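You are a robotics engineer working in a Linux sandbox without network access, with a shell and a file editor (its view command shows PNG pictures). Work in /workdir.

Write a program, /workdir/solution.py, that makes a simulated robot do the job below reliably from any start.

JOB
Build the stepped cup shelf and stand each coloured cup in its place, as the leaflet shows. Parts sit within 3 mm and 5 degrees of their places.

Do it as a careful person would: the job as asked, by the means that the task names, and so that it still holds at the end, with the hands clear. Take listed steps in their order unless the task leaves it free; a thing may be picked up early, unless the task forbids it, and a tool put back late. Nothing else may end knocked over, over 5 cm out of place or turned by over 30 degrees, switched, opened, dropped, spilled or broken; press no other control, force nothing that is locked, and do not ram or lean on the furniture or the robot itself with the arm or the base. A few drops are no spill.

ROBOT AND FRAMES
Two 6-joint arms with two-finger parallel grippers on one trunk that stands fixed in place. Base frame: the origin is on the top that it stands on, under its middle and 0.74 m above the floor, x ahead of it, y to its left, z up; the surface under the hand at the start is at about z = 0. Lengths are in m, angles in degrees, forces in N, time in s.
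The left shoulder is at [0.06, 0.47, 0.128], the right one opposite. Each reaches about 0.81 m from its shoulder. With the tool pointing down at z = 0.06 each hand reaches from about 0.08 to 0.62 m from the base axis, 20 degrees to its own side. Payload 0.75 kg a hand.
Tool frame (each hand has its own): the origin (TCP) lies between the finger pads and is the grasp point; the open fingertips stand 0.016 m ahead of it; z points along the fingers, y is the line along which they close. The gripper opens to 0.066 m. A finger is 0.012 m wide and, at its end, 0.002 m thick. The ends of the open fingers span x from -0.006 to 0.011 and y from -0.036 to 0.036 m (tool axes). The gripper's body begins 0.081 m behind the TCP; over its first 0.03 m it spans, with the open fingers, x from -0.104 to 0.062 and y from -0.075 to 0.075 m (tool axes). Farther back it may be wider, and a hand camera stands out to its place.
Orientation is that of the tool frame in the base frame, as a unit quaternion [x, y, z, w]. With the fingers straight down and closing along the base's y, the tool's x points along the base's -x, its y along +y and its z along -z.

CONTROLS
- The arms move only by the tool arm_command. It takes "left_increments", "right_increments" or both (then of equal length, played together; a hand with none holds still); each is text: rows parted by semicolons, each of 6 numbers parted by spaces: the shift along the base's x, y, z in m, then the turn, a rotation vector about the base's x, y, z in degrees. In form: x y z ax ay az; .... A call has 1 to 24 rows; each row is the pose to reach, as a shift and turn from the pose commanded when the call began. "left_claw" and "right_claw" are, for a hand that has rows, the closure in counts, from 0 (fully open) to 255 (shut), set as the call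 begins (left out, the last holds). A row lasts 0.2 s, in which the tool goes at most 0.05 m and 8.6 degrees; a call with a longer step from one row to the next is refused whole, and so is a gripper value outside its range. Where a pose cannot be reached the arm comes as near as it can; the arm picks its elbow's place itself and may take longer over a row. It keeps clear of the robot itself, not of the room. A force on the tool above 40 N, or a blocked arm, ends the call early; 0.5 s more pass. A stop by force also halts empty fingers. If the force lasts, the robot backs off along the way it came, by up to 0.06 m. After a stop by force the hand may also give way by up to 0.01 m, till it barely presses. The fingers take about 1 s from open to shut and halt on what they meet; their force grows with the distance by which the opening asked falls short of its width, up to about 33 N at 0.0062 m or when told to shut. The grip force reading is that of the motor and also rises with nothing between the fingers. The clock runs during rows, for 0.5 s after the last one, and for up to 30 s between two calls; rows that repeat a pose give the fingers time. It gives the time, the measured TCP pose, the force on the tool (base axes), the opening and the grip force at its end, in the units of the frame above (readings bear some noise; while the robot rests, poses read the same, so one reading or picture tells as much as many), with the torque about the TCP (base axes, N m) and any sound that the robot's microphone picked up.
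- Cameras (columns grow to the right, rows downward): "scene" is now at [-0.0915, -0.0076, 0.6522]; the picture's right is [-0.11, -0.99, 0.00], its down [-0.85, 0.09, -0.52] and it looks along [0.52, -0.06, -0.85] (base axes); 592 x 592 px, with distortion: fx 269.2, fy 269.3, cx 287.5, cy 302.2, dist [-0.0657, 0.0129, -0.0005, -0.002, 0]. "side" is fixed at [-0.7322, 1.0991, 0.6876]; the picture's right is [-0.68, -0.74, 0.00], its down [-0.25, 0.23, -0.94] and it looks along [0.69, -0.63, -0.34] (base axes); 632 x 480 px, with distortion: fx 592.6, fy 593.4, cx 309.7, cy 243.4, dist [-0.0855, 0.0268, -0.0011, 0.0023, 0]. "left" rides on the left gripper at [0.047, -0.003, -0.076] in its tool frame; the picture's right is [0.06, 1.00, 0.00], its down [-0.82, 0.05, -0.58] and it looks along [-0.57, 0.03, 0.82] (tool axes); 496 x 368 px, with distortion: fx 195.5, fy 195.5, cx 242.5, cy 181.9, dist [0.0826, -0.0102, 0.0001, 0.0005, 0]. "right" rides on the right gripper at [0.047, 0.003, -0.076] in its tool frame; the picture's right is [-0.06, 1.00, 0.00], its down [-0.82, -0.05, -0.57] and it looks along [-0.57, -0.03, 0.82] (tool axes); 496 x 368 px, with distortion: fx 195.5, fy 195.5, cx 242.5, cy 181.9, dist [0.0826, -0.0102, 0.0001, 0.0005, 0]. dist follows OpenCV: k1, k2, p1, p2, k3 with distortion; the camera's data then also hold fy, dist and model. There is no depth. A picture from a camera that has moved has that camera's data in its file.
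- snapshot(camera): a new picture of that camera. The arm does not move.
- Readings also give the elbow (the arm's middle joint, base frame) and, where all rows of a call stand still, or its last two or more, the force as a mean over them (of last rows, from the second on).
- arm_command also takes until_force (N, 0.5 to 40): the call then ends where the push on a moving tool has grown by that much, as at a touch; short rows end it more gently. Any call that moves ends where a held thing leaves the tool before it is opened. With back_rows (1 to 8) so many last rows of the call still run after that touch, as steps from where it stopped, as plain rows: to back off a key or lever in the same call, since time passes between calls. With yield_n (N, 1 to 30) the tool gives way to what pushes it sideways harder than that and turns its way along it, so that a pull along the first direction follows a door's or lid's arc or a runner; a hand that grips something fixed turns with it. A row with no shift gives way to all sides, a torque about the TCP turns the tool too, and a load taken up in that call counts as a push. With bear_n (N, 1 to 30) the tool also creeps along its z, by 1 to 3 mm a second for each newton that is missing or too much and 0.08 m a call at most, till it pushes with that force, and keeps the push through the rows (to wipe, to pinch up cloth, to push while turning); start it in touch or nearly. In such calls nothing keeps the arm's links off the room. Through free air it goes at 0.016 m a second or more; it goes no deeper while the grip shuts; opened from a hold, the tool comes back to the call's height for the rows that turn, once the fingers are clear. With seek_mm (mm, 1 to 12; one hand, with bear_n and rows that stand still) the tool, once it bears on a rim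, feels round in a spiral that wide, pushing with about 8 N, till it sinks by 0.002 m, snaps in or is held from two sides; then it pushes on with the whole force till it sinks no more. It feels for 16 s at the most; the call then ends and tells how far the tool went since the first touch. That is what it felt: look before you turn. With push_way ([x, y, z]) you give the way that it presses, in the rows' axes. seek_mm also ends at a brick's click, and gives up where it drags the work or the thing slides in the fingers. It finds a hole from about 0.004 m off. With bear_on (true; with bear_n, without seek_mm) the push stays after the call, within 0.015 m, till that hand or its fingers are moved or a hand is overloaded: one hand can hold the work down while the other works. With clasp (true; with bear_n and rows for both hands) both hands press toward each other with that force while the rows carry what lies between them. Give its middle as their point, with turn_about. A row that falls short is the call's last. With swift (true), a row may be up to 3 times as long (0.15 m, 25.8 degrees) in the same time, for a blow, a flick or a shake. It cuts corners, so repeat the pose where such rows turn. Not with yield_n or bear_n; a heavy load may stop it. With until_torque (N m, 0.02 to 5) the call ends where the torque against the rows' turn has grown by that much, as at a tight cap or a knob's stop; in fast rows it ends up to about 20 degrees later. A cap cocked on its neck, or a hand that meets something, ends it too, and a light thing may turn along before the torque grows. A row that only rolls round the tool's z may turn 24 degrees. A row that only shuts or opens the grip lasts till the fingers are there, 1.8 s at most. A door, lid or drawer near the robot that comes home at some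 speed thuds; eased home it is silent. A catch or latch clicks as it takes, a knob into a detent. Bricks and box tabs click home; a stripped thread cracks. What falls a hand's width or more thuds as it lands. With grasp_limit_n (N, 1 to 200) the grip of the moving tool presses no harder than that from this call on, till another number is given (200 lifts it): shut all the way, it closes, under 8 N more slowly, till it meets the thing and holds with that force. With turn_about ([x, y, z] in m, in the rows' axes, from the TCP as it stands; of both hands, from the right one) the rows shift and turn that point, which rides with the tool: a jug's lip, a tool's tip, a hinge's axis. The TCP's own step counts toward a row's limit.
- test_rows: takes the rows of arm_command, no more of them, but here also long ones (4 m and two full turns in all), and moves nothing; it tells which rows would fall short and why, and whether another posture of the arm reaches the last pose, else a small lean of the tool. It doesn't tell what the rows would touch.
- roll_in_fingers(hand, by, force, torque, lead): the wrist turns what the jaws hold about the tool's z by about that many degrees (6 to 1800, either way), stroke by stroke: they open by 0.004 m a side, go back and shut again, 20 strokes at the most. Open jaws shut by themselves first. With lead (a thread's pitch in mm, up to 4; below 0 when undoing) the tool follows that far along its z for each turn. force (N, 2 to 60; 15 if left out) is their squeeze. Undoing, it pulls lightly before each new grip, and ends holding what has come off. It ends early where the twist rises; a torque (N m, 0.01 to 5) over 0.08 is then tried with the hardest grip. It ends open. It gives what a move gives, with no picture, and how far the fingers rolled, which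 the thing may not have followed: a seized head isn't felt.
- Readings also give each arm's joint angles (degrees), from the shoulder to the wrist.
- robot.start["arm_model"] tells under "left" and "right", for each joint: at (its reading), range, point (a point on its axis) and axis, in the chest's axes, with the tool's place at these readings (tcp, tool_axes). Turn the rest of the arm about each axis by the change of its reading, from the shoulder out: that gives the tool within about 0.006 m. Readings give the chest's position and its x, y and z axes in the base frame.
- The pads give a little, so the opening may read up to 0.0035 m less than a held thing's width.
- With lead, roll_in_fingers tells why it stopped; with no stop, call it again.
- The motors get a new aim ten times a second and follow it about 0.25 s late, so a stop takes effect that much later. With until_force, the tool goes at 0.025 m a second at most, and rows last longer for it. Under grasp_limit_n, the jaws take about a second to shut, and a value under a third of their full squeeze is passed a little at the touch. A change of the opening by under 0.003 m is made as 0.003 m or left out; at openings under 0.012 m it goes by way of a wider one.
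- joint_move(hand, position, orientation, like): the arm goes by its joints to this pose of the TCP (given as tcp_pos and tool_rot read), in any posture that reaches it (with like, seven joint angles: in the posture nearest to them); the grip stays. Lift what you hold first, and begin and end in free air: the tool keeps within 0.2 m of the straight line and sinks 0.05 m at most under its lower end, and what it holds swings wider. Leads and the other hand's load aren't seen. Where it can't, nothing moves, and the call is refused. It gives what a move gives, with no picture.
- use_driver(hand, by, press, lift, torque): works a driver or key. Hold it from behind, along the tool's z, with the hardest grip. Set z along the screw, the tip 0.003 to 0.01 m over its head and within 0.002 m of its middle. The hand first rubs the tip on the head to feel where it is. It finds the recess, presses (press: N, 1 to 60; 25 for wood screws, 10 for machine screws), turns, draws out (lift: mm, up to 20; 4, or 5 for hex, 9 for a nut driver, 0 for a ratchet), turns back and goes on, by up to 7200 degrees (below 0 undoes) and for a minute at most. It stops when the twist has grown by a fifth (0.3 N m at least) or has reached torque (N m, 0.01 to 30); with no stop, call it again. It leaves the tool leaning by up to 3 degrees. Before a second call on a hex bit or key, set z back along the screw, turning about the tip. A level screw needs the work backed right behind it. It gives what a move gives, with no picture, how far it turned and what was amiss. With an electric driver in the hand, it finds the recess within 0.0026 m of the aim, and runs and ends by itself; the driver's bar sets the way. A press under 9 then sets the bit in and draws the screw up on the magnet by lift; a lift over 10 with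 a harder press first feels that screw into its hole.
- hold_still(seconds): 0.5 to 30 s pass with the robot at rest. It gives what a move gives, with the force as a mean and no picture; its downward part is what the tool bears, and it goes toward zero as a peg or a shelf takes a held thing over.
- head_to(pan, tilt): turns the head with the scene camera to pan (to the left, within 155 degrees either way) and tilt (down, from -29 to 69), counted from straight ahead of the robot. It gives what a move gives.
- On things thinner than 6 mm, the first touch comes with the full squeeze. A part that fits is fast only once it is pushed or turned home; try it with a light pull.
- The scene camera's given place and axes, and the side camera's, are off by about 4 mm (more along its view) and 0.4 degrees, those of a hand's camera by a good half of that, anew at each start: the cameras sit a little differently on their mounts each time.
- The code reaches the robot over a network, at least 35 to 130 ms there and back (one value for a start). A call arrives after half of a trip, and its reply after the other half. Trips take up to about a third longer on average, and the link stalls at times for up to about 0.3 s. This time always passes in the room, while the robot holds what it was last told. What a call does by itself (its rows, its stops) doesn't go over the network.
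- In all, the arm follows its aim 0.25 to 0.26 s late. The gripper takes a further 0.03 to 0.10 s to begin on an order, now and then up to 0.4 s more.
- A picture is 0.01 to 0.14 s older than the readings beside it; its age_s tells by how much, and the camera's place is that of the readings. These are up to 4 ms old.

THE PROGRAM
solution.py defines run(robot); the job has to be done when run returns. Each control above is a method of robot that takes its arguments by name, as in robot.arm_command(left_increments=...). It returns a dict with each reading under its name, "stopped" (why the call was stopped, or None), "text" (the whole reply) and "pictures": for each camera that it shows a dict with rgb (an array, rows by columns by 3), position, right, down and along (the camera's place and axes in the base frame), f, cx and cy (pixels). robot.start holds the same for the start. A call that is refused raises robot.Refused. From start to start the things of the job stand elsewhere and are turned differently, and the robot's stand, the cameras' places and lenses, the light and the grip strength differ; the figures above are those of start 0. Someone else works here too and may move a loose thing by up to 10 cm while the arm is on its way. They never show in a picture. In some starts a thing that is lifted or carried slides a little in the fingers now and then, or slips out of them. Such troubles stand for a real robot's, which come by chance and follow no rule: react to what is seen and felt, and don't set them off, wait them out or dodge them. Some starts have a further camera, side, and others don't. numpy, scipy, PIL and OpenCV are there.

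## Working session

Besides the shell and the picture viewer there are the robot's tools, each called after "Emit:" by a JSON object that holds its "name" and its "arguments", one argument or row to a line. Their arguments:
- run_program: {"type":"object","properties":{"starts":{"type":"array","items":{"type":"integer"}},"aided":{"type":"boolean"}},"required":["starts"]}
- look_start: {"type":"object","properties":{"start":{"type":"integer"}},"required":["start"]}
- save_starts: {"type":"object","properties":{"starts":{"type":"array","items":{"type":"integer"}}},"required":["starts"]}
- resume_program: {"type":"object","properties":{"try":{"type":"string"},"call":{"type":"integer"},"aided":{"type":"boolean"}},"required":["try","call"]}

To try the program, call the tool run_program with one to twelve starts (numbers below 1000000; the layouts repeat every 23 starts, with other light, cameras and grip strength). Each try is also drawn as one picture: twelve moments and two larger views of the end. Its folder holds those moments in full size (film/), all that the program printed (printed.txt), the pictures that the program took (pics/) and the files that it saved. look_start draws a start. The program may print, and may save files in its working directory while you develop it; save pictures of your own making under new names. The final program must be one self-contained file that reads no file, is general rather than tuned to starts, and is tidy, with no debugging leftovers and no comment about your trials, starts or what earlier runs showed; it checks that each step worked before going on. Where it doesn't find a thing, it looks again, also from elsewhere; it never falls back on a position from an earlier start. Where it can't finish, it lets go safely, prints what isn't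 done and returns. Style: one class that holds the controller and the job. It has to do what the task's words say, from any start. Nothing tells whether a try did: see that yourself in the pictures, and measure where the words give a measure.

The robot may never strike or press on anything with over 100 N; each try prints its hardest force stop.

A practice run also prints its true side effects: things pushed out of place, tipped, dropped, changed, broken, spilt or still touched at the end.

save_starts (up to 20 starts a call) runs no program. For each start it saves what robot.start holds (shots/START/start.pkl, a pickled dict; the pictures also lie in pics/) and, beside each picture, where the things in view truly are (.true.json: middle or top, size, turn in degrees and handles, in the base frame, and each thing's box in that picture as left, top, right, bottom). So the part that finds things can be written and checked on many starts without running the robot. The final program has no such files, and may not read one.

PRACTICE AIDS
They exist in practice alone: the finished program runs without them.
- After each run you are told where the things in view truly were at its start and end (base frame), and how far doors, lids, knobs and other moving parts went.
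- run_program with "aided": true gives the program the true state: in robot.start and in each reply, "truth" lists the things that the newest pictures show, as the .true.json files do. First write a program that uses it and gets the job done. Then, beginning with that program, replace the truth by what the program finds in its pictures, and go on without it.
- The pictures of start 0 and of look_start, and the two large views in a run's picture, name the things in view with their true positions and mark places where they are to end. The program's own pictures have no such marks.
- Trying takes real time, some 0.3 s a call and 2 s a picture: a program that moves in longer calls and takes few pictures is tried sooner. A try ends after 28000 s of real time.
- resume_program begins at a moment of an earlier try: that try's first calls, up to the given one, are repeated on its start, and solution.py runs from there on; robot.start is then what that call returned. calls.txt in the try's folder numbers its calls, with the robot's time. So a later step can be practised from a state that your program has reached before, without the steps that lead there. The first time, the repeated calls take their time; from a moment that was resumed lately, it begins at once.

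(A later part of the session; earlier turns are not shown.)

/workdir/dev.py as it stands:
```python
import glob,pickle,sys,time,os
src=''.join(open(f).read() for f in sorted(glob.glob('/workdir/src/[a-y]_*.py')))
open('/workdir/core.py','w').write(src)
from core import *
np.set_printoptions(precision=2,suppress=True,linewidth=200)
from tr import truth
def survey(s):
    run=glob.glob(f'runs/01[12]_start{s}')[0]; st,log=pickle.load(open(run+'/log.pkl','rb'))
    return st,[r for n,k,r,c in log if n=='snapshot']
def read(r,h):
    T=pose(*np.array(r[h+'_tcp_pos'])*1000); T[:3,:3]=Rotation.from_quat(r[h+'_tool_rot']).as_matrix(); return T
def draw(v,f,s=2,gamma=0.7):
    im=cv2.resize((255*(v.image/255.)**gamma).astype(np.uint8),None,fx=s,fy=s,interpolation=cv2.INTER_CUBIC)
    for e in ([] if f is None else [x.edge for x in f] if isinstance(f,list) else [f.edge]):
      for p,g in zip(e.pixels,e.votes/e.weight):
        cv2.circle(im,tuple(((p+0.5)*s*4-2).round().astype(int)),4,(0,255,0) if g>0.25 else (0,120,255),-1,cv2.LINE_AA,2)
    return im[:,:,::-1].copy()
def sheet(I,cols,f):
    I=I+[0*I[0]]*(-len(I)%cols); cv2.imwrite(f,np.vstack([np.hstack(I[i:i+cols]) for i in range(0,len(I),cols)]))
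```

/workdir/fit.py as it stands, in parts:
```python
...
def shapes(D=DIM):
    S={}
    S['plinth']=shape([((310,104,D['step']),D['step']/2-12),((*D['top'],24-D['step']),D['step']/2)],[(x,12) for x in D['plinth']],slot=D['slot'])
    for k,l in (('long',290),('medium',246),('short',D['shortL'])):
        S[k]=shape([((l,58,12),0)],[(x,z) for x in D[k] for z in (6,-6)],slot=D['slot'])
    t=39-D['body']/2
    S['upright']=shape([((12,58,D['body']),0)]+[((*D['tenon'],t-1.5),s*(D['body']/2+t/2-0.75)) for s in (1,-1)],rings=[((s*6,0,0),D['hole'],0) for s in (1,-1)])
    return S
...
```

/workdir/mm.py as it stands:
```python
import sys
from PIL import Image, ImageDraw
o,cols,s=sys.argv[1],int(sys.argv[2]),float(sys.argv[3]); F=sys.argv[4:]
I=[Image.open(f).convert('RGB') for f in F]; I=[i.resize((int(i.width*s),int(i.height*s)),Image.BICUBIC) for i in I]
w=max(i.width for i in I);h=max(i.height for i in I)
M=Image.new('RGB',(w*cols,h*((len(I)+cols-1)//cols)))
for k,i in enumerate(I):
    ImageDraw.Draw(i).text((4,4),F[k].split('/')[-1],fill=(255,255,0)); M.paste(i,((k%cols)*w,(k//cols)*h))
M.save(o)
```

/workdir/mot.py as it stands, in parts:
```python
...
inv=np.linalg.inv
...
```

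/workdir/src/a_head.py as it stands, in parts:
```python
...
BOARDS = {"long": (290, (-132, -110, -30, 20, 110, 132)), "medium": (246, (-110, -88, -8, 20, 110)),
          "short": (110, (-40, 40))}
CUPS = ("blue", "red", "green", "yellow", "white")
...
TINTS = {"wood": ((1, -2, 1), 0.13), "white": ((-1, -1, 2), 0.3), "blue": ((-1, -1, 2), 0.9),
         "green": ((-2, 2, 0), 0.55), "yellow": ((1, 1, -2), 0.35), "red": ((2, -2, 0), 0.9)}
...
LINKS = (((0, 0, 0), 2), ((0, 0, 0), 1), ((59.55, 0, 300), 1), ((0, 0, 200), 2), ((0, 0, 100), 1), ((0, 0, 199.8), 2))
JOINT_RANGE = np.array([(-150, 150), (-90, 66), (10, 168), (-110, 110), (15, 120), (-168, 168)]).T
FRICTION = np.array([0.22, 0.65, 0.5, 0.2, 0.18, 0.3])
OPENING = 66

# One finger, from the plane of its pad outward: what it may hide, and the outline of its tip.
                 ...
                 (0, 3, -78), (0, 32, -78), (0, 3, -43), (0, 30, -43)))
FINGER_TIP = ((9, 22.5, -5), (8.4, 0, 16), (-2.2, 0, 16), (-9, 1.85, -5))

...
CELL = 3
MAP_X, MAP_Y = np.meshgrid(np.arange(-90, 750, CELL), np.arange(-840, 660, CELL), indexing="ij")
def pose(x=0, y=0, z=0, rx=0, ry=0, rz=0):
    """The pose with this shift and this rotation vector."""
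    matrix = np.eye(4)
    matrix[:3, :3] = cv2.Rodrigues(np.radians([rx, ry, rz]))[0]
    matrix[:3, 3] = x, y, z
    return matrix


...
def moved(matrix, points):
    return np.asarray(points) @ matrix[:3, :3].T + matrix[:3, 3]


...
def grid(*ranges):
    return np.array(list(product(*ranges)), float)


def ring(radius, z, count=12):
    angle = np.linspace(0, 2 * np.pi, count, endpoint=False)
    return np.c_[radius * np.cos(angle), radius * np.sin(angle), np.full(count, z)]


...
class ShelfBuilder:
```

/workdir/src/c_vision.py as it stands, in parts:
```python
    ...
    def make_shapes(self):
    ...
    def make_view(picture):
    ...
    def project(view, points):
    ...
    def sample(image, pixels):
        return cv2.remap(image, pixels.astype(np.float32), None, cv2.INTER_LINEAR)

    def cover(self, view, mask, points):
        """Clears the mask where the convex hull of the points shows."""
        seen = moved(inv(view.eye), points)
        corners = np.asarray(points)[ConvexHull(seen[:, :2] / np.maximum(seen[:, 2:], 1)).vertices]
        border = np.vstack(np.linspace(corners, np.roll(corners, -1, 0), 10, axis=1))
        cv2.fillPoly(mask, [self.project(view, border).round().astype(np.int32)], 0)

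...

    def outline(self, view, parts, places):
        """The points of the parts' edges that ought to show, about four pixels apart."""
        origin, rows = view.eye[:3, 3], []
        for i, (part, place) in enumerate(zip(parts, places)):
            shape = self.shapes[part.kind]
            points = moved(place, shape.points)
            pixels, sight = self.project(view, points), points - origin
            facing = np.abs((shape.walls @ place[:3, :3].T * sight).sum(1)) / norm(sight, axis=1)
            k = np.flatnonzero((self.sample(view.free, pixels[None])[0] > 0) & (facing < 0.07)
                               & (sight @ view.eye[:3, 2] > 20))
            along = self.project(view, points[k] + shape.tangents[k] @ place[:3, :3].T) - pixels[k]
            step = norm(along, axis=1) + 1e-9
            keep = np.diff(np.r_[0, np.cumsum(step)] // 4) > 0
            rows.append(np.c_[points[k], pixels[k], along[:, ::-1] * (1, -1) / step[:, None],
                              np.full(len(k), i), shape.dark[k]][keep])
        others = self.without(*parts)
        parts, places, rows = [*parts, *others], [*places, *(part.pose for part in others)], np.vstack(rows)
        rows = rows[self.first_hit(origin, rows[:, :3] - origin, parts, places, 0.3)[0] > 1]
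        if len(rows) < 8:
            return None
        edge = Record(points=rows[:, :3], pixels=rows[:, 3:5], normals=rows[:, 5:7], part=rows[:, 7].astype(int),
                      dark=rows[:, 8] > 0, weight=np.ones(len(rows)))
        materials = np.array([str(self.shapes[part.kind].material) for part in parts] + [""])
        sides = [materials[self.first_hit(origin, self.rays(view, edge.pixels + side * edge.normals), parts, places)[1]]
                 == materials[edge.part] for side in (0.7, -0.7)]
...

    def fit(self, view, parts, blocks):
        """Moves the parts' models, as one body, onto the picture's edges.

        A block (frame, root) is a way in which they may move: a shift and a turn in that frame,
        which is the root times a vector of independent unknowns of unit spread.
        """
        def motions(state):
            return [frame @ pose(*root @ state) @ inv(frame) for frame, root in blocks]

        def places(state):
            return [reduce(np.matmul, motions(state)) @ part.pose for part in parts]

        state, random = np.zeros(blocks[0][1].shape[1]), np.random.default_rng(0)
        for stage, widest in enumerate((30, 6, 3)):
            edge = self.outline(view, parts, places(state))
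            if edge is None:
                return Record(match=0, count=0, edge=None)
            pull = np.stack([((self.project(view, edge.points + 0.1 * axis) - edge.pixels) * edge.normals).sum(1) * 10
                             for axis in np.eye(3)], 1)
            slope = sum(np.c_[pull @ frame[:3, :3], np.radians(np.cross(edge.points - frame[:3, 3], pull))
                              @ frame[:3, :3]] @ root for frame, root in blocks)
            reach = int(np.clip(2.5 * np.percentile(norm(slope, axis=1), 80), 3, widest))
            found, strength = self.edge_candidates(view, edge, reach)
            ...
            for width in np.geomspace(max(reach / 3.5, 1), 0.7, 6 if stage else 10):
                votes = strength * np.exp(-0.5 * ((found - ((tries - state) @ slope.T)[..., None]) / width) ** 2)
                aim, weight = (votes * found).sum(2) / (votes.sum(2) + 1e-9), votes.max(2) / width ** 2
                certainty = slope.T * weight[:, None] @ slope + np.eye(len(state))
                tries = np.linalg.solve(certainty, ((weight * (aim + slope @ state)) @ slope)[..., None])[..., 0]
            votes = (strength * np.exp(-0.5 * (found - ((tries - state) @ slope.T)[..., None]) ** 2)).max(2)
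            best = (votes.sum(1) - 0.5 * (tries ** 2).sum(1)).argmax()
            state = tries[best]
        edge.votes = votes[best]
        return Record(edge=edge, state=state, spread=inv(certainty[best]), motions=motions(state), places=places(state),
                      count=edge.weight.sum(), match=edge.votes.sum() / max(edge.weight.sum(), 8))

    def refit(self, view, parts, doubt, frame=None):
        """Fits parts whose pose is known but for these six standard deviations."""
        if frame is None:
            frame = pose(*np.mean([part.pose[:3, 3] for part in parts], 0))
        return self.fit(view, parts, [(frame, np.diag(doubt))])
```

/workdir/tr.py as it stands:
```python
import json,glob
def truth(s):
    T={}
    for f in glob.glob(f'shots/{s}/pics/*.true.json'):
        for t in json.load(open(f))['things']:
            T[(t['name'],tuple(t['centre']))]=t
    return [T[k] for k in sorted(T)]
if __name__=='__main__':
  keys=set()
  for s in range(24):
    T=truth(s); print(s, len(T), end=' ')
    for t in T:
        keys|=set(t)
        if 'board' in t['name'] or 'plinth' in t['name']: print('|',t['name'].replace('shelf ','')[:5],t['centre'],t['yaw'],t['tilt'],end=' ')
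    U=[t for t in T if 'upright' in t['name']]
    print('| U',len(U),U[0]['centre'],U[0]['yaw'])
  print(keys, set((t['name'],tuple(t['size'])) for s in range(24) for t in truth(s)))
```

View /workdir/v/a.png

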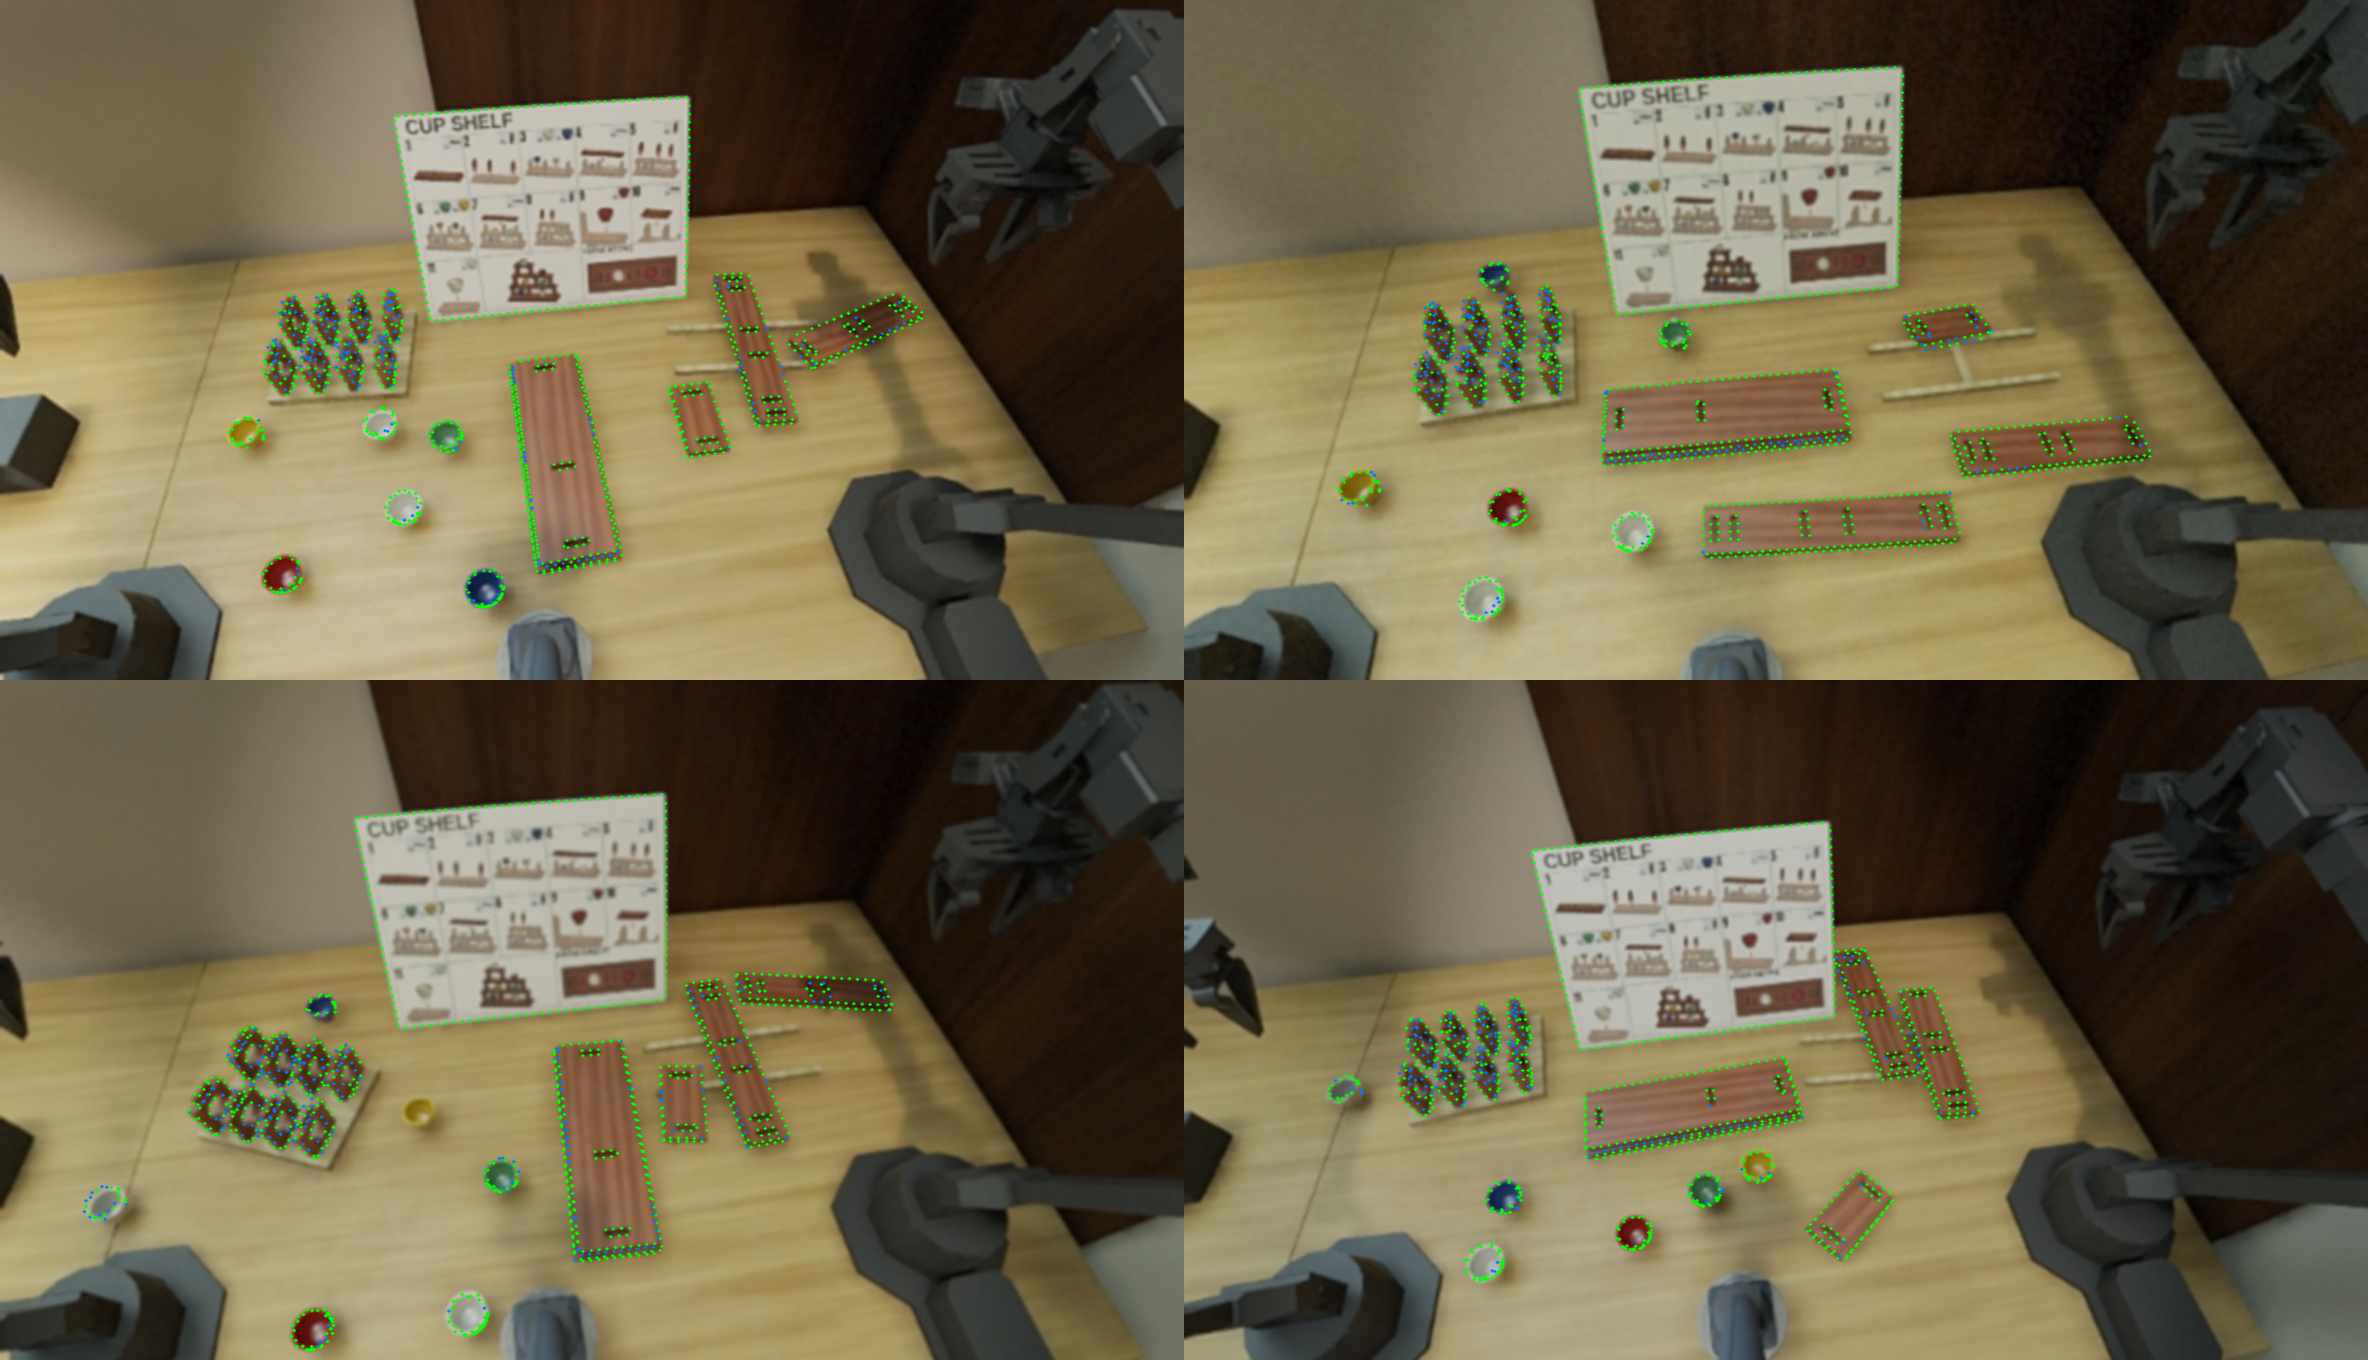

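```bash
cd /workdir && python3 - <<'E'
s=open('src/c_vision.py').read()
s=s.replace('''        edge.votes = votes[best]
        return Record(edge=edge, state=state, spread=inv(certainty[best]), motions=motions(state), places=places(state),
                      count=edge.weight.sum(), match=edge.votes.sum() / max(edge.weight.sum(), 8))
''','''        # A model that has slid along its long edges still matches those: the worst direction counts.
        edge.votes, telling = votes[best], (pull / norm(pull, axis=1)[:, None] @ ring(1, 0, 16).T) ** 2
        return Record(edge=edge, state=state, spread=inv(certainty[best]), motions=motions(state), places=places(state),
                      count=edge.weight.sum(), match=((edge.votes @ telling + 0.3) / (edge.weight @ telling + 1)).min())
''')
open('src/c_vision.py','w').write(s)
s=open('src/a_head.py').read()
s=s.replace('''JOINT_RANGE = np.array([(-150, 150), (-90, 66), (10, 168), (-110, 110), (15, 120), (-168, 168)]).T
FRICTION = np.array([0.22, 0.65, 0.5, 0.2, 0.18, 0.3])
OPENING = 66
''','''JOINT_RANGE = np.array([(-150, 150), (-90, 70), (36, 168), (-110, 110), (15, 122), (-172, 172)]).T
FRICTION = np.array([0.22, 0.65, 0.5, 0.2, 0.18, 0.3])
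OPENING = 66
# How far each joint's reading may be off, and by how much that may change from one picture to the next.
JOINT_DOUBT, JOINT_DRIFT = (0.6, 0.4, 0.4, 2.5, 2.5, 2.5), (0.03, 0.05, 0.05, 0.05, 0.05, 0.05)
''')
s=s.replace('''FINGER_TIP =''','''FINGER_BODY = ((-3, 9, 2, 16), (-7, 12, 11, 1), (-13, 16, 23, -20), (-20, 22, 38, -45), (-20, 30, 42, -65))
FINGER_TIP =''')
open('src/a_head.py','w').write(s)
E
cat > src/d_survey.py <<'E'
    # ------------------------------------------------------------------ finding things

    def without(self, *parts):
        return [other for other in self.parts if all(other is not part for part in parts)]

    def those(self, *states):
        return [part for part in self.parts if part.state in states]

    def on_map(self, view, layer, level):
        """A layer of the picture as seen from above, for things at this height."""
        cells = np.c_[MAP_X.ravel(), MAP_Y.ravel(), np.full(MAP_X.size, level)]
        return self.sample(layer, self.project(view, cells).reshape(*MAP_X.shape, 2))

    def unexplained(self, view, parts):
        """The pixels in which none of these parts shows."""
        mask = view.free.copy()
        for part in parts:
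            for piece in self.shapes[part.kind].pieces:
                self.cover(view, mask, moved(part.pose, piece))
        return mask

    def tint(self, view, material):
        """How much each pixel differs from the table toward the material, from 0 to 1."""
        mix, excess = TINTS[material]
        tint = view.image @ np.float32(mix) / (view.image.sum(2) + 30)
        middle = (self.on_map(view, view.free, 0) > 0) & (np.hypot(MAP_X - 250, MAP_Y / 2) < 260)
        return np.clip((tint - np.median(self.on_map(view, tint, 0)[middle])) / excess, 0, 1)

    def search(self, view, group, turns):
        """The likeliest shifts and turns on the table for a group of parts, given as it would rest at the origin."""
        level, eye = group[0].pose[2, 3], view.eye[:3, 3]
        like = self.tint(view, self.shapes[group[0].kind].material) * self.unexplained(view, self.parts)
        evidence = np.float32(self.on_map(view, like, level) * self.table)
        size = max(self.shapes[part.kind].radius + norm(part.pose[:2, 3]) for part in group)
        half = int(size / CELL) + 10

        def scores(near, turn):
            inside = np.zeros((2 * half + 1,) * 2, np.float32)
            for part in group:
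                for piece in self.shapes[part.kind].pieces:
                    sight = moved(pose(*near, rz=turn) @ part.pose, piece) - eye
                    flat = (eye[:2] + sight[:, :2] * (level - eye[2]) / sight[:, 2:] - near) / CELL + half
                    cv2.fillConvexPoly(inside, cv2.convexHull(flat[:, ::-1].round().astype(np.int32)), 1)
            around = cv2.dilate(inside, np.ones((7, 7))) - inside
            return cv2.filter2D(evidence, -1, inside / inside.sum() - 0.7 * around / around.sum(), borderType=0)

        rough, found = np.array([scores(eye[:2] + (0.6 * eye[2], 0), turn) for turn in turns]), []
        while len(found) < 3 and rough.max() > max([0.1] + [0.6 * score for score, _ in found]):
            turn, *peak = np.unravel_index(rough.argmax(), rough.shape)
            near = MAP_X[tuple(peak)], MAP_Y[tuple(peak)]
            distance = np.hypot(MAP_X - near[0], MAP_Y - near[1])
            rough[:, distance < max(40, 0.6 * size)] = 0
            nearby, tried = distance < 30, turns[turn] + np.arange(-12, 13, 3) if len(turns) > 1 else turns
            fine = np.array([scores(near, turn)[nearby] for turn in tried])
            turn, cell = np.unravel_index(fine.argmax(), fine.shape)
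            found.append((fine.max(), pose(MAP_X[nearby][cell], MAP_Y[nearby][cell], rz=tried[turn])))
        return found

    def orient(self, view, part):
        """Turns the model end for end if its slots match better so."""
        def slots(turn):
            edge = self.refit(view, [Record(kind=part.kind, pose=part.pose @ pose(rz=turn))], (1, 1, 1, 0.3, 0.3, 0.3), [part]).edge
            return 0 if edge is None else edge.votes[edge.dark].sum() - 0.3 * edge.weight[edge.dark].sum()

        self.note2 = slots(0), slots(180)
        if part.kind in ("plinth", "long", "medium") and slots(180) > slots(0):
            part.pose = part.pose @ pose(rz=180)

    def locate(self, view, group):
        """Looks anywhere on the table for a group of parts, and adds it to the known ones if it is there."""
        kind = group[0].kind
        turns = (0,) if kind in CUPS else (-15, 0, 15) if kind == "leaflet" else range(0, 180, 8)
        doubt = (5, 5, 6, 4, 4, 3) if kind in BOARDS else (5, 5, 3, 0.4, 0.4, 3)
        found = []
        for score, place in self.search(view, group, turns):
            result = self.refit(view, [Record(kind=part.kind, pose=place @ part.pose) for part in group], doubt)
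            found.append((score + result.match, score, result))
        self.note = [(round(float(s), 2), round(float(r.match), 2)) for _, s, r in sorted(found, key=lambda f: -f[0])]
        _, score, result = max(found, key=lambda entry: entry[0], default=(0, 0, None))
        if score < 0.2 or result.match < 0.2:
            return False
        for part, place in zip(group, result.places):
            part.pose = place
        self.parts += group
        self.orient(view, group[0])
        return True

    def find_table(self, view):
        """Finds the table's far and right edges, beyond which walls may stand."""
        red, green, blue = np.moveaxis(self.on_map(view, view.image / (view.image.sum(2)[..., None] + 30), 0), 2, 0)
        bare = np.uint8((green - blue > 0.085) & (red + blue < 2 * green - 0.04))
        _, labels, stats, _ = cv2.connectedComponentsWithStats(cv2.morphologyEx(bare, cv2.MORPH_OPEN, np.ones((9, 9))))
        top = labels == 1 + stats[1:, cv2.CC_STAT_AREA].argmax()
        sides = ConvexHull(np.c_[MAP_X[top], MAP_Y[top]]).equations
        self.walls = sides[sides[:, 0] - sides[:, 1] > 0.5]
        self.table = (np.stack([MAP_X, MAP_Y], 2) @ self.walls[:, :2].T + self.walls[:, 2]).max(2) < 0

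    def find_clutter(self, view):
        """Maps what else lies on the table, and where it is known to be bare."""
        light = np.log(self.on_map(view, view.image.sum(2), 0) + 30)
        marks = np.abs(light - cv2.GaussianBlur(light, (0, 0), 2)) > 0.075

        def shown(parts):
            return cv2.erode(self.on_map(view, self.unexplained(view, parts), 0), np.ones((9, 9))) > 0

        self.clutter = marks & shown(self.parts)
        flat = [part for part in self.parts if part is self.plinth or part.kind in CUPS]
        self.bare = self.table & ~self.clutter & shown(self.without(*flat))

    def scene_view(self):
        for arm in self.arms:
            self.park(arm)
        return self.make_view(self.robot.snapshot(camera="scene")["pictures"]["scene"])

    def overviews(self):
        """Pictures of the table: from the head, then from the hands at several places."""
        yield self.scene_view()
        for x, y in ((330, 300), (330, -300), (300, 100), (300, -100), (100, 250), (100, -250), (380, 450), (380, -450)):
            arm = self.arms[y < 0]
            self.travel(arm, pose(x, y, 310, rz=np.degrees(np.arctan2(y - arm.shoulder[1, 3], x - 60))) @ pose(ry=155))
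            yield self.look(arm)

    def survey(self):
        """Finds the leaflet and all parts, the largest first."""
        def group(kind, state, places):
            return [Record(kind=kind, state=state, pose=pose(*place), step=None) for place in places]

        wanted = [group("leaflet", "fixed", [(0, 0, 0)]), [self.plinth], group("long", "loose", [(0, 0, 12)]),
                  group("upright", "racked", grid((-75, -25, 25, 75), (-44, 44), (44,))),
                  *(group(kind, "loose", [(0, 0, 12)]) for kind in ("medium", "short")),
                  *(group(kind, "loose", [(0, 0, 15.5)]) for kind in (*CUPS, "white"))]
        self.robot.head_to(pan=-8, tilt=55)
        first = None
        for view in self.overviews():
            if first is None:
                first = view
                self.find_table(view)
            wanted = [parts for parts in wanted if not self.locate(view, parts)]
            if all(parts[0].kind == "leaflet" for parts in wanted):
                break
        else:
            raise RuntimeError("cannot find: " + ", ".join(parts[0].kind for parts in wanted))
        rack = self.those("racked")[0].pose @ pose(75, 44, -36)
        self.parts.append(Record(kind="rack", state="fixed", pose=rack, step=None))
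        self.find_clutter(first)

E
python3 - <<'E'
s=open('/workdir/src/c_vision.py').read()
s=s.replace("def outline(self, view, parts, places):","def outline(self, view, parts, places, others):")
s=s.replace("        others = self.without(*parts)\n","")
s=s.replace("def fit(self, view, parts, blocks):","def fit(self, view, parts, blocks, ignored=()):")
s=s.replace("edge = self.outline(view, parts, places(state))","edge = self.outline(view, parts, places(state), self.without(*parts, *ignored))")
s=s.replace("def refit(self, view, parts, doubt, frame=None):","def refit(self, view, parts, doubt, ignored=(), frame=None):")
s=s.replace("[(frame, np.diag(doubt))])","[(frame, np.diag(doubt))], ignored)")
open('/workdir/src/c_vision.py','w').write(s)
E
cat > t11.py <<'E'
from dev import *
import types
B=ShelfBuilder.__new__(ShelfBuilder); B.shapes=B.make_shapes()
I=[]
loc=B.locate
def locate(v,g):
    global out
    ok=loc(v,g); d=min((g[0].pose[:3,3]-np.array(t['centre'])*1000 for t in T),key=norm)
    out+=f' |{g[0].kind[:2]} '+' '.join('%.0f/%.0f'%(100*a,100*b) for a,b in B.note[:2])+(' e%.0f'%norm(d) if norm(d)<40 else '')+(' o%.0f,%.0f'%B.note2 if g[0].kind in('plinth','long','medium') else '')+('' if ok else ' MISSED'); return ok
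B.locate=locate; B.robot=Record(head_to=lambda **k:0)
for s in map(int,sys.argv[1:]):
    t0=time.time(); T=truth(s); out=f'{s}'
    v=B.make_view(survey(s)[1][0]['pictures']['scene']); B.overviews=lambda:[v]
    B.parts=[Record(kind=k,pose=p,state='fixed',step=None) for k,p in (('post',pose()),('foot',pose(60,470)),('foot',pose(60,-470)))]; B.plinth=Record(kind='plinth',state='built',pose=pose(z=12),step=None)
    try: B.survey()
    except RuntimeError as e: print(e)
    print(out,'%.0fs'%(time.time()-t0))
    pickle.dump({k:getattr(B,k) for k in ('parts','plinth','walls','table','clutter','bare')},open(f'v/w{s}.pkl','wb'))
    im=B.on_map(v,v.image,0).astype(np.uint8); im[~B.bare]//=2; im[B.clutter]=(255,0,255); cv2.imwrite(f'v/w{s}.png',im[::-1,::-1,::-1])
E
export OMP_NUM_THREADS=1 OPENBLAS_NUM_THREADS=1; python3 t11.py $(seq 0 11) > v/o1.txt & python3 t11.py $(seq 12 22) > v/o2.txt; wait; cat v/o1.txt v/o2.txt; python3 mm.py v/a.png 4 1 v/w{0,1,5,6,7,9,12,13,15,18,20,22}.png
```

```text
cannot find: leaflet, white
0 |le 31/9 21/8 MISSED |pl 90/56 53/23 e11 o10,4 |lo 84/60 71/34 e9 o3,5 |up 67/43 26/5 e13 |me 81/54 63/13 e10 o1,-1 |sh 86/70 54/28 |bl 69/61 e11 |re 63/57 e14 |gr 66/50 e12 |ye 67/46 e12 |wh 64/48 59/14 e13 |wh 59/14 61/4 MISSED 4s
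cannot find: leaflet, white, white
12 |le 33/15 MISSED |pl 86/58 53/19 e10 o10,5 |lo 83/59 e8 o11,7 |up 65/38 e8 |me 46/31 43/17 o-0,-2 |sh 80/46 52/18 |bl 58/63 e9 |re 59/54 e9 |gr 65/44 e9 |ye 61/42 e9 |wh 68/5 59/9 MISSED |wh 68/5 59/9 MISSED 4sTraceback (most recent call last):
  File "/workdir/t11.py", line 18, in <module>
    pickle.dump({k:getattr(B,k) for k in ('parts','plinth','walls','table','clutter','bare')},open(f'v/w{s}.pkl','wb'))
                   ~~~~~~~^^^^^
AttributeError: 'ShelfBuilder' object has no attribute 'clutter'
Traceback (most recent call last):
  File "/workdir/t11.py", line 18, in <module>
    pickle.dump({k:getattr(B,k) for k in ('parts','plinth','walls','table','clutter','bare')},open(f'v/w{s}.pkl','wb'))
                   ~~~~~~~^^^^^
AttributeError: 'ShelfBuilder' object has no attribute 'clutter'
Traceback (most recent call last):
  File "/workdir/mm.py", line 4, in <module>
    I=[Image.open(f).convert('RGB') for f in F]; I=[i.resize((int(i.width*s),int(i.height*s)),Image.BICUBIC) for i in I]
       ~~~~~~~~~~^^^
FileNotFoundError: [Errno 2] No such file or directory: 'v/w0.png'
```

View /workdir/v/a.png

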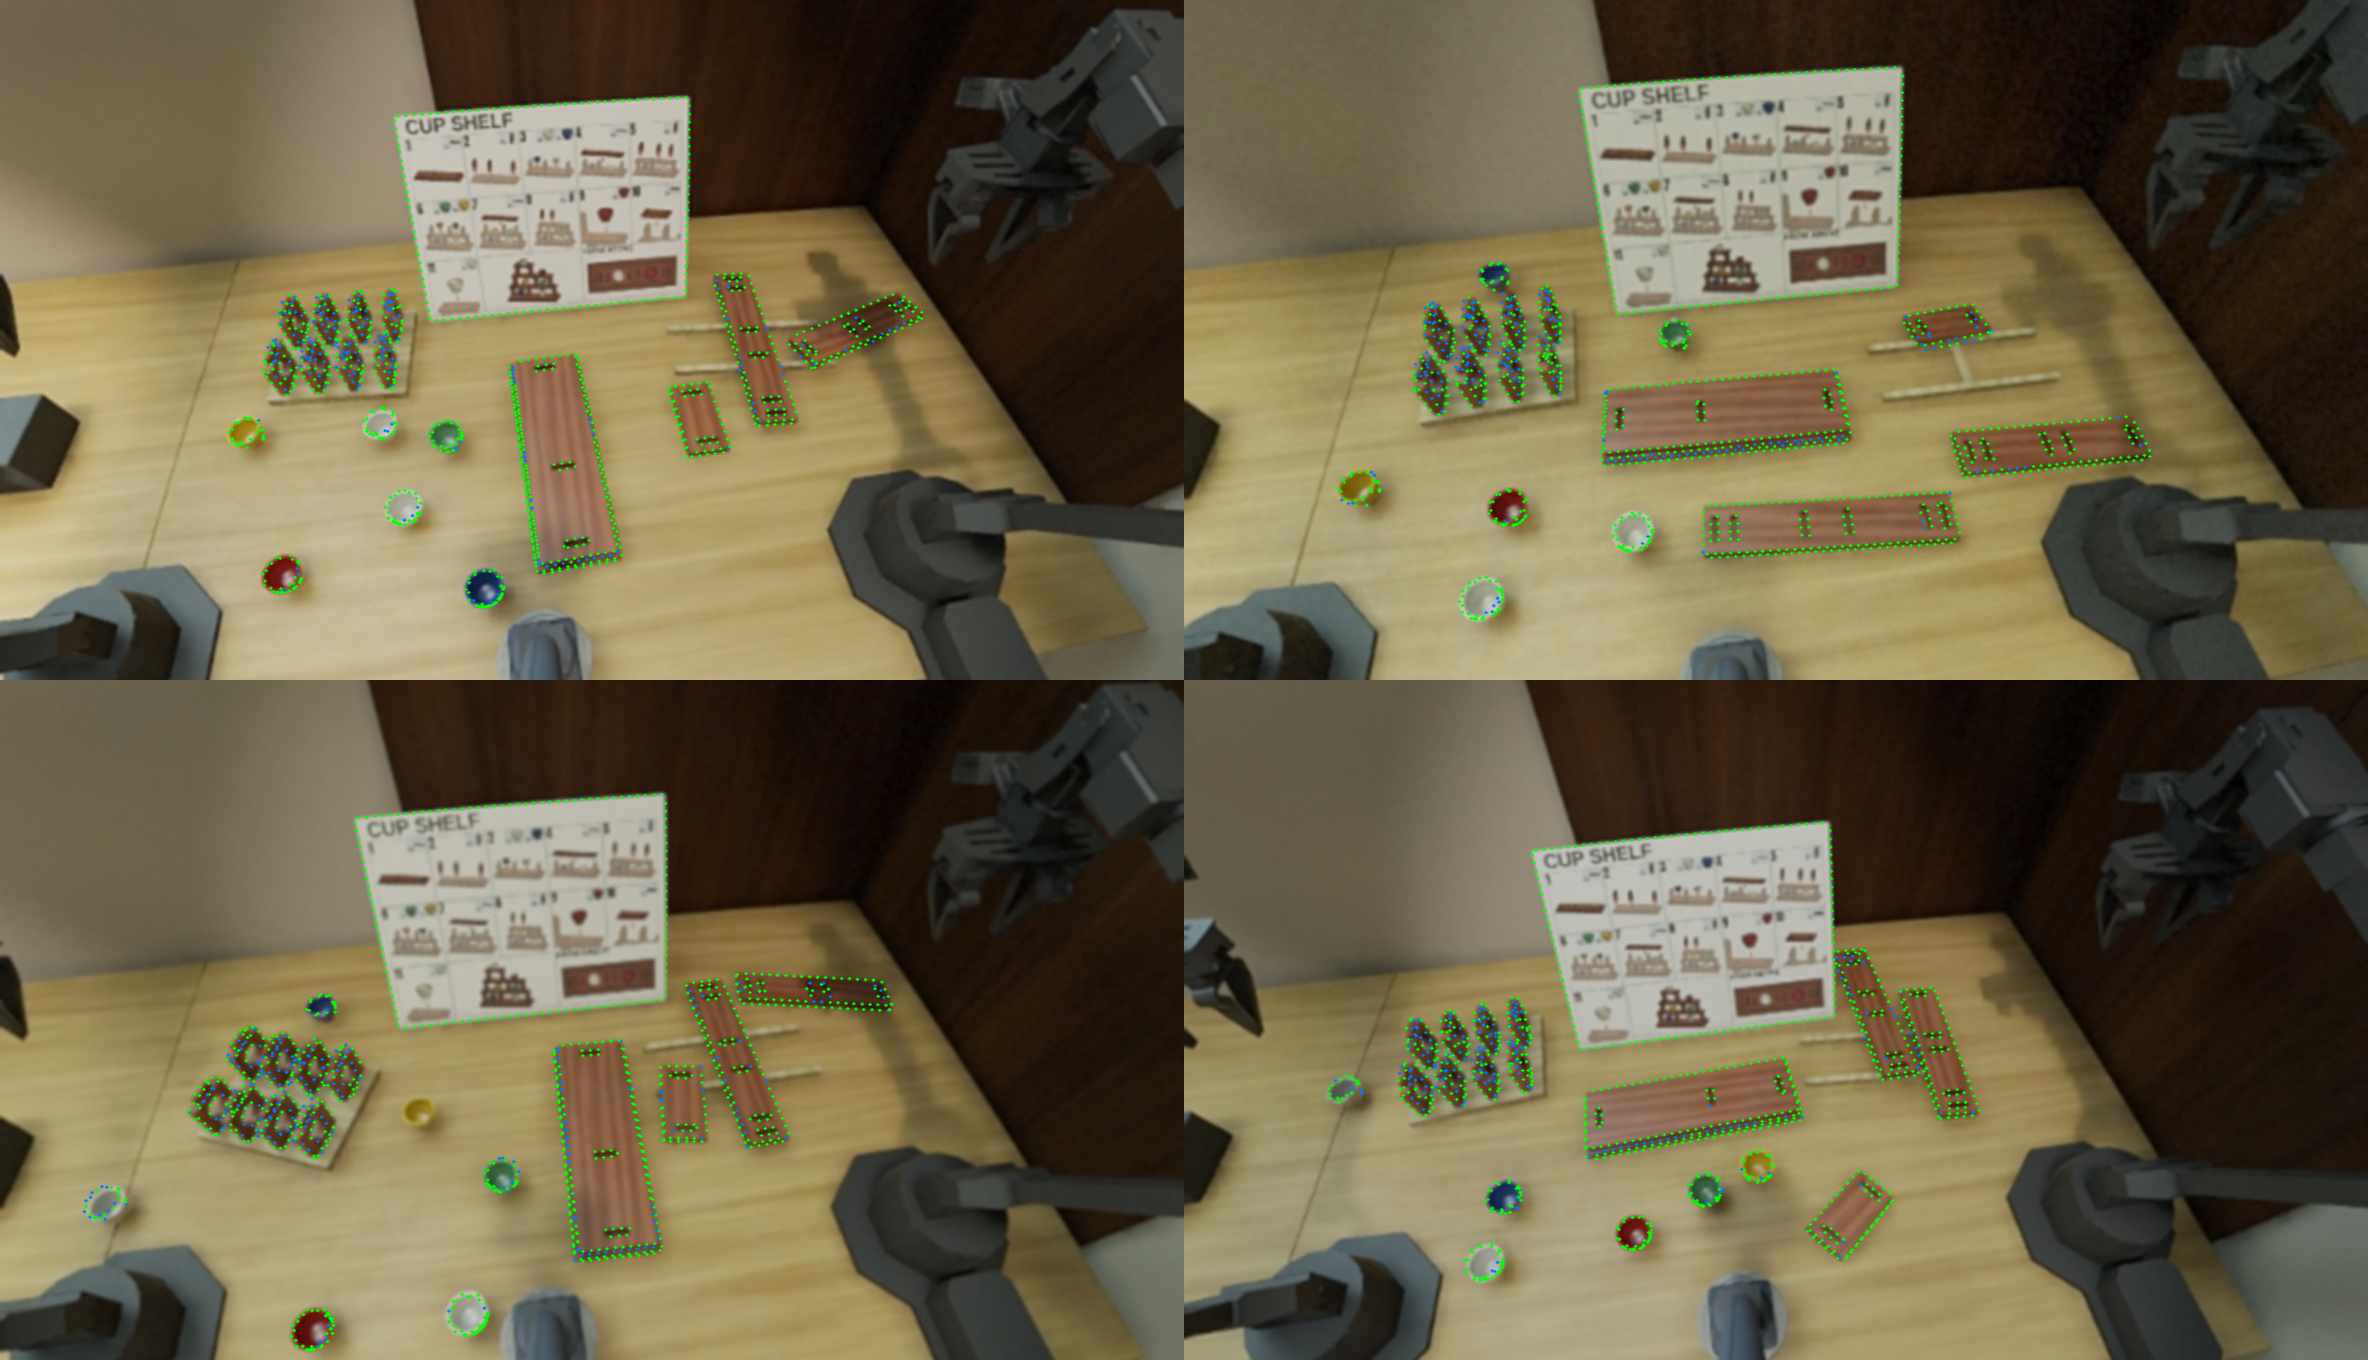

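```bash
cd /workdir && python3 - <<'E'
s=open('/workdir/src/d_survey.py').read()
s=s.replace("evidence = np.float32(self.on_map(view, like, level) * self.table)","evidence = np.float32((self.on_map(view, like, level) - 0.5) * self.table)")
s=s.replace("            return cv2.filter2D(evidence, -1, inside / inside.sum() - 0.7 * around / around.sum(), borderType=0)","            template = inside / inside.sum() - 0.7 * around / around.sum()\n            return (cv2.filter2D(evidence, -1, template, borderType=cv2.BORDER_CONSTANT) + 0.15) * self.table")
open('/workdir/src/d_survey.py','w').write(s)
E
rm -f v/a.png; export OMP_NUM_THREADS=1 OPENBLAS_NUM_THREADS=1; python3 t11.py $(seq 0 11) > v/o1.txt & python3 t11.py $(seq 12 22) > v/o2.txt; wait; cat v/o1.txt v/o2.txt; python3 mm.py v/a.png 4 1 v/w{0,1,5,6,7,9,12,13,15,18,20,22}.png
```

```text
0 |le 45/79 26/8 |pl 90/56 53/23 e11 o10,4 |lo 84/60 67/34 e9 o3,5 |up 67/43 e13 |me 81/54 62/11 e10 o1,-1 |sh 86/70 |bl 69/61 e11 |re 63/57 e14 |gr 66/50 e12 |ye 67/46 e12 |wh 64/48 59/5 e13 |wh 57/48 59/5 5s
cannot find: white
1 |le 47/80 29/7 |pl 89/51 61/3 e6 o4,9 |lo 83/51 74/35 e8 o8,15 |up 60/43 e7 |me 86/36 64/23 e8 o-0,13 |sh 78/49 |bl 53/54 e8 |re 58/57 e5 |gr 62/53 e4 |ye 67/40 e6 |wh 63/55 63/5 e5 |wh 55/14 63/5 MISSED 4s
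cannot find: medium
2 |le 46/80 27/6 |pl 88/60 54/14 e4 o5,9 |lo 83/60 63/18 e9 o7,11 |up 68/43 e5 |me 73/15 60/22 o0,0 MISSED |sh 84/70 74/37 |bl 66/34 e6 |re 53/58 e7 |gr 66/45 e7 |ye 64/43 e7 |wh 68/58 64/12 e7 |wh 58/47 64/12 4s
3 |le 51/77 |pl 88/57 53/14 e5 o5,8 |lo 84/61 72/25 e10 o7,4 |up 69/38 e7 |me 84/30 63/2 e9 o-1,6 |sh 80/67 |bl 69/61 e4 |re 60/59 e2 |gr 59/55 e3 |ye 61/43 e2 |wh 58/45 57/40 |wh 57/40 54/9 e9 4s
4 |le 46/78 23/6 |pl 86/55 62/34 e6 o3,7 |lo 76/54 73/41 e16 o2,0 |up 62/36 37/13 e6 |me 83/45 62/11 e7 o1,6 |sh 83/58 |bl 58/46 e6 |re 56/56 e4 |gr 51/51 e7 |ye 44/23 29/23 e13 |wh 58/48 54/10 e5 |wh 53/46 54/10 5s
5 |le 47/80 32/14 |pl 90/62 62/2 e12 o11,5 |lo 83/60 70/24 e15 o8,12 |up 63/45 e12 |me 81/57 e16 o4,1 |sh 83/37 |bl 68/48 e10 |re 56/48 e11 |gr 62/48 e9 |ye 62/34 e10 |wh 63/53 60/41 e12 |wh 60/41 64/7 4s
6 |le 51/79 37/8 |pl 87/57 63/5 e3 o6,14 |lo 87/64 76/37 e11 o19,8 |up 62/50 e2 |me 85/55 e14 o13,1 |sh 84/63 |bl 62/49 e3 |re 53/52 e3 |gr 59/46 e4 |ye 65/33 e2 |wh 67/51 62/44 |wh 62/44 55/9 e2 5s
7 |le 47/80 23/4 |pl 86/57 57/16 e2 o3,7 |lo 85/42 69/27 e6 o2,8 |up 61/43 25/6 e5 |me 77/29 60/9 e5 o-2,1 |sh 80/64 |bl 62/60 e4 |re 59/52 e2 |gr 64/43 e6 |ye 64/43 e5 |wh 71/52 64/53 |wh 64/53 52/11 e3 4s
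cannot find: white
8 |le 51/81 |pl 87/55 61/16 e1 o4,10 |lo 86/72 76/46 e11 o18,8 |up 66/41 e3 |me 87/45 67/24 e4 o-1,5 |sh 84/55 |bl 54/50 e2 |re 61/44 e3 |gr 58/51 e2 |ye 66/41 e4 |wh 64/47 58/14 e3 |wh 58/14 59/5 MISSED 4s
9 |le 47/80 33/13 |pl 90/51 60/14 e3 o6,12 |lo 84/65 72/24 e5 o17,8 |up 67/46 e4 |me 83/36 63/34 e4 o0,5 |sh 85/49 |bl 56/52 e2 |re 61/41 e1 |gr 65/44 e6 |ye 67/41 e1 |wh 63/47 53/37 e2 |wh 53/37 54/10 5s
10 |le 41/80 27/7 |pl 87/57 61/15 e9 o5,11 |lo 80/58 73/46 e16 o15,7 |up 68/48 e6 |me 82/51 64/23 e17 o8,0 |sh 84/45 |bl 56/47 e4 |re 49/47 e3 |gr 76/44 e7 |ye 62/47 e7 |wh 60/61 63/52 |wh 63/52 48/18 e3 4s
11 |le 47/77 |pl 82/56 59/20 e4 o11,5 |lo 84/63 74/30 e12 o8,7 |up 60/40 e7 |me 84/61 64/11 e7 o8,-1 |sh 85/61 |bl 54/47 e6 |re 55/56 e2 |gr 62/41 e8 |ye 60/32 e3 |wh 63/54 69/43 e2 |wh 69/43 59/4 4s
cannot find: leaflet, white
12 |le 44/15 MISSED |pl 86/58 53/19 e10 o10,5 |lo 83/59 e8 o11,7 |up 65/38 e8 |me 46/31 43/17 o-0,-2 |sh 80/46 52/18 |bl 58/63 e9 |re 59/54 e9 |gr 65/44 e9 |ye 61/42 e9 |wh 59/45 66/14 e16 |wh 66/14 63/5 MISSED 4sTraceback (most recent call last):
  File "/workdir/t11.py", line 18, in <module>
    pickle.dump({k:getattr(B,k) for k in ('parts','plinth','walls','table','clutter','bare')},open(f'v/w{s}.pkl','wb'))
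                   ~~~~~~~^^^^^
AttributeError: 'ShelfBuilder' object has no attribute 'clutter'
Traceback (most recent call last):
  File "/workdir/mm.py", line 4, in <module>
    I=[Image.open(f).convert('RGB') for f in F]; I=[i.resize((int(i.width*s),int(i.height*s)),Image.BICUBIC) for i in I]
       ~~~~~~~~~~^^^
FileNotFoundError: [Errno 2] No such file or directory: 'v/w12.png'
```

```bash
cd /workdir && python3 - <<'E'
s=open('/workdir/src/d_survey.py').read()
a=s.index("        mix, excess = TINTS"); b=s.index("    def search(")
s=s[:a]+'''        middle = (self.on_map(view, view.free, 0) > 0) & (np.hypot(MAP_X - 250, MAP_Y / 2) < 260)
        table = np.median(self.on_map(view, view.image, 0)[middle], 0)
        (mix, excess), light = TINTS[material], view.image.sum(2)
        tint = np.clip((view.image @ np.float32(mix) / (light + 30) - table @ mix / (table.sum() + 30)) / excess, 0, 1)
        return tint * np.clip(4 * light / table.sum() - 1.4, 0, 1) if material == "white" else tint

'''+s[b:]
s=s.replace("while len(found) < 3 and","while len(found) < 4 and")
open('/workdir/src/d_survey.py','w').write(s)
s=open('t11.py').read()
s=s.replace("    except RuntimeError as e: print(e)","    except RuntimeError as e: print(e); B.find_clutter(v)")
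s+="    cv2.imwrite(f'v/d{s}.png',draw(v,[B.refit(v,[p],(.1,)*6) for p in B.parts if p.kind in BOARDS or p.kind=='leaflet'],3)[300:1200,800:])\n"
open('t11.py','w').write(s)
E
export OMP_NUM_THREADS=1 OPENBLAS_NUM_THREADS=1; python3 t11.py $(seq 0 11) > v/o1.txt & python3 t11.py $(seq 12 22) > v/o2.txt; wait; cat v/o1.txt v/o2.txt | sed 's/|up.*|me/|me/; s/|bl.*|ye/|ye/; s/|pl.*|lo/|lo/'; python3 mm.py v/a.png 2 0.9 v/d{2,12,4,7}.png
```

```text
0 |le 47/79 27/8 |lo 79/60 64/34 e9 o3,5 |me 76/54 58/13 e10 o1,-1 |sh 85/70 |ye 66/46 e12 |wh 66/48 59/48 e13 |wh 59/48 57/4 4s
1 |le 49/80 |lo 83/51 74/30 e8 o8,14 |me 86/36 63/23 e8 o-0,13 |sh 77/49 |ye 65/40 e6 |wh 65/55 59/49 e5 |wh 59/49 60/10 4s
2 |le 47/80 27/6 |lo 79/60 61/18 e9 o7,11 |me 61/53 71/18 e7 o5,-4 |sh 84/70 |ye 63/43 e7 |wh 69/58 59/47 e7 |wh 59/47 3s
3 |le 52/77 |lo 82/61 71/15 e10 o7,4 |me 82/30 e9 o-1,6 |sh 82/67 |ye 60/43 e2 |wh 58/45 58/40 |wh 58/40 61/13 e9 3s
4 |le 47/78 24/6 |lo 72/54 72/41 e16 o2,0 |me 79/45 61/11 e7 o1,6 |sh 83/58 |ye 43/23 27/23 e13 |wh 60/48 54/46 e5 |wh 54/46 61/7 4s
5 |le 48/80 33/14 |lo 81/60 69/24 e15 o8,12 |me 79/57 e16 o4,1 |sh 81/40 |ye 61/34 e10 |wh 65/53 61/41 e12 |wh 61/41 50/7 3s
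6 |le 52/79 37/8 |lo 87/64 76/37 e11 o19,8 |me 85/55 e14 o13,1 |sh 84/63 |ye 64/33 e2 |wh 68/51 63/44 |wh 63/44 e2 3s
7 |le 48/80 23/4 |lo 85/42 67/25 e6 o2,8 |me 74/29 58/9 e5 o-2,1 |sh 78/64 |ye 63/43 e5 |wh 73/52 65/54 |wh 65/54 57/8 e2 3s
8 |le 52/81 |lo 87/72 76/46 e11 o18,8 |me 85/45 66/24 e4 o-1,5 |sh 85/55 |ye 65/41 e4 |wh 58/55 65/47 |wh 65/47 50/15 e3 3s
9 |le 48/80 34/13 |lo 81/65 70/24 e5 o17,8 |me 80/36 61/34 e4 o0,5 |sh 82/49 |ye 66/41 e1 |wh 67/47 55/43 e2 |wh 55/43 4s
10 |le 41/80 31/7 |lo 81/58 73/46 e16 o15,7 |me 83/51 62/25 e17 o8,0 |sh 85/45 |ye 62/47 e7 |wh 61/61 63/52 |wh 63/52 e3 4s
11 |le 48/77 |lo 80/63 72/30 e12 o8,7 |me 80/61 62/11 e7 o8,-1 |sh 85/61 |ye 59/32 e3 |wh 63/54 70/43 e2 |wh 70/43 60/4 3sTraceback (most recent call last):
  File "/workdir/t11.py", line 1, in <module>
    from dev import *
  File "/workdir/dev.py", line 5, in <module>
    np.set_printoptions(precision=2,suppress=True,linewidth=200)
    ^^
NameError: name 'np' is not defined
Traceback (most recent call last):
  File "/workdir/mm.py", line 4, in <module>
    I=[Image.open(f).convert('RGB') for f in F]; I=[i.resize((int(i.width*s),int(i.height*s)),Image.BICUBIC) for i in I]
       ~~~~~~~~~~^^^
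FileNotFoundError: [Errno 2] No such file or directory: 'v/d12.png'
```

View /workdir/v/a.png

```text
The path /workdir/v/a.png does not exist. Please provide a valid path.
```

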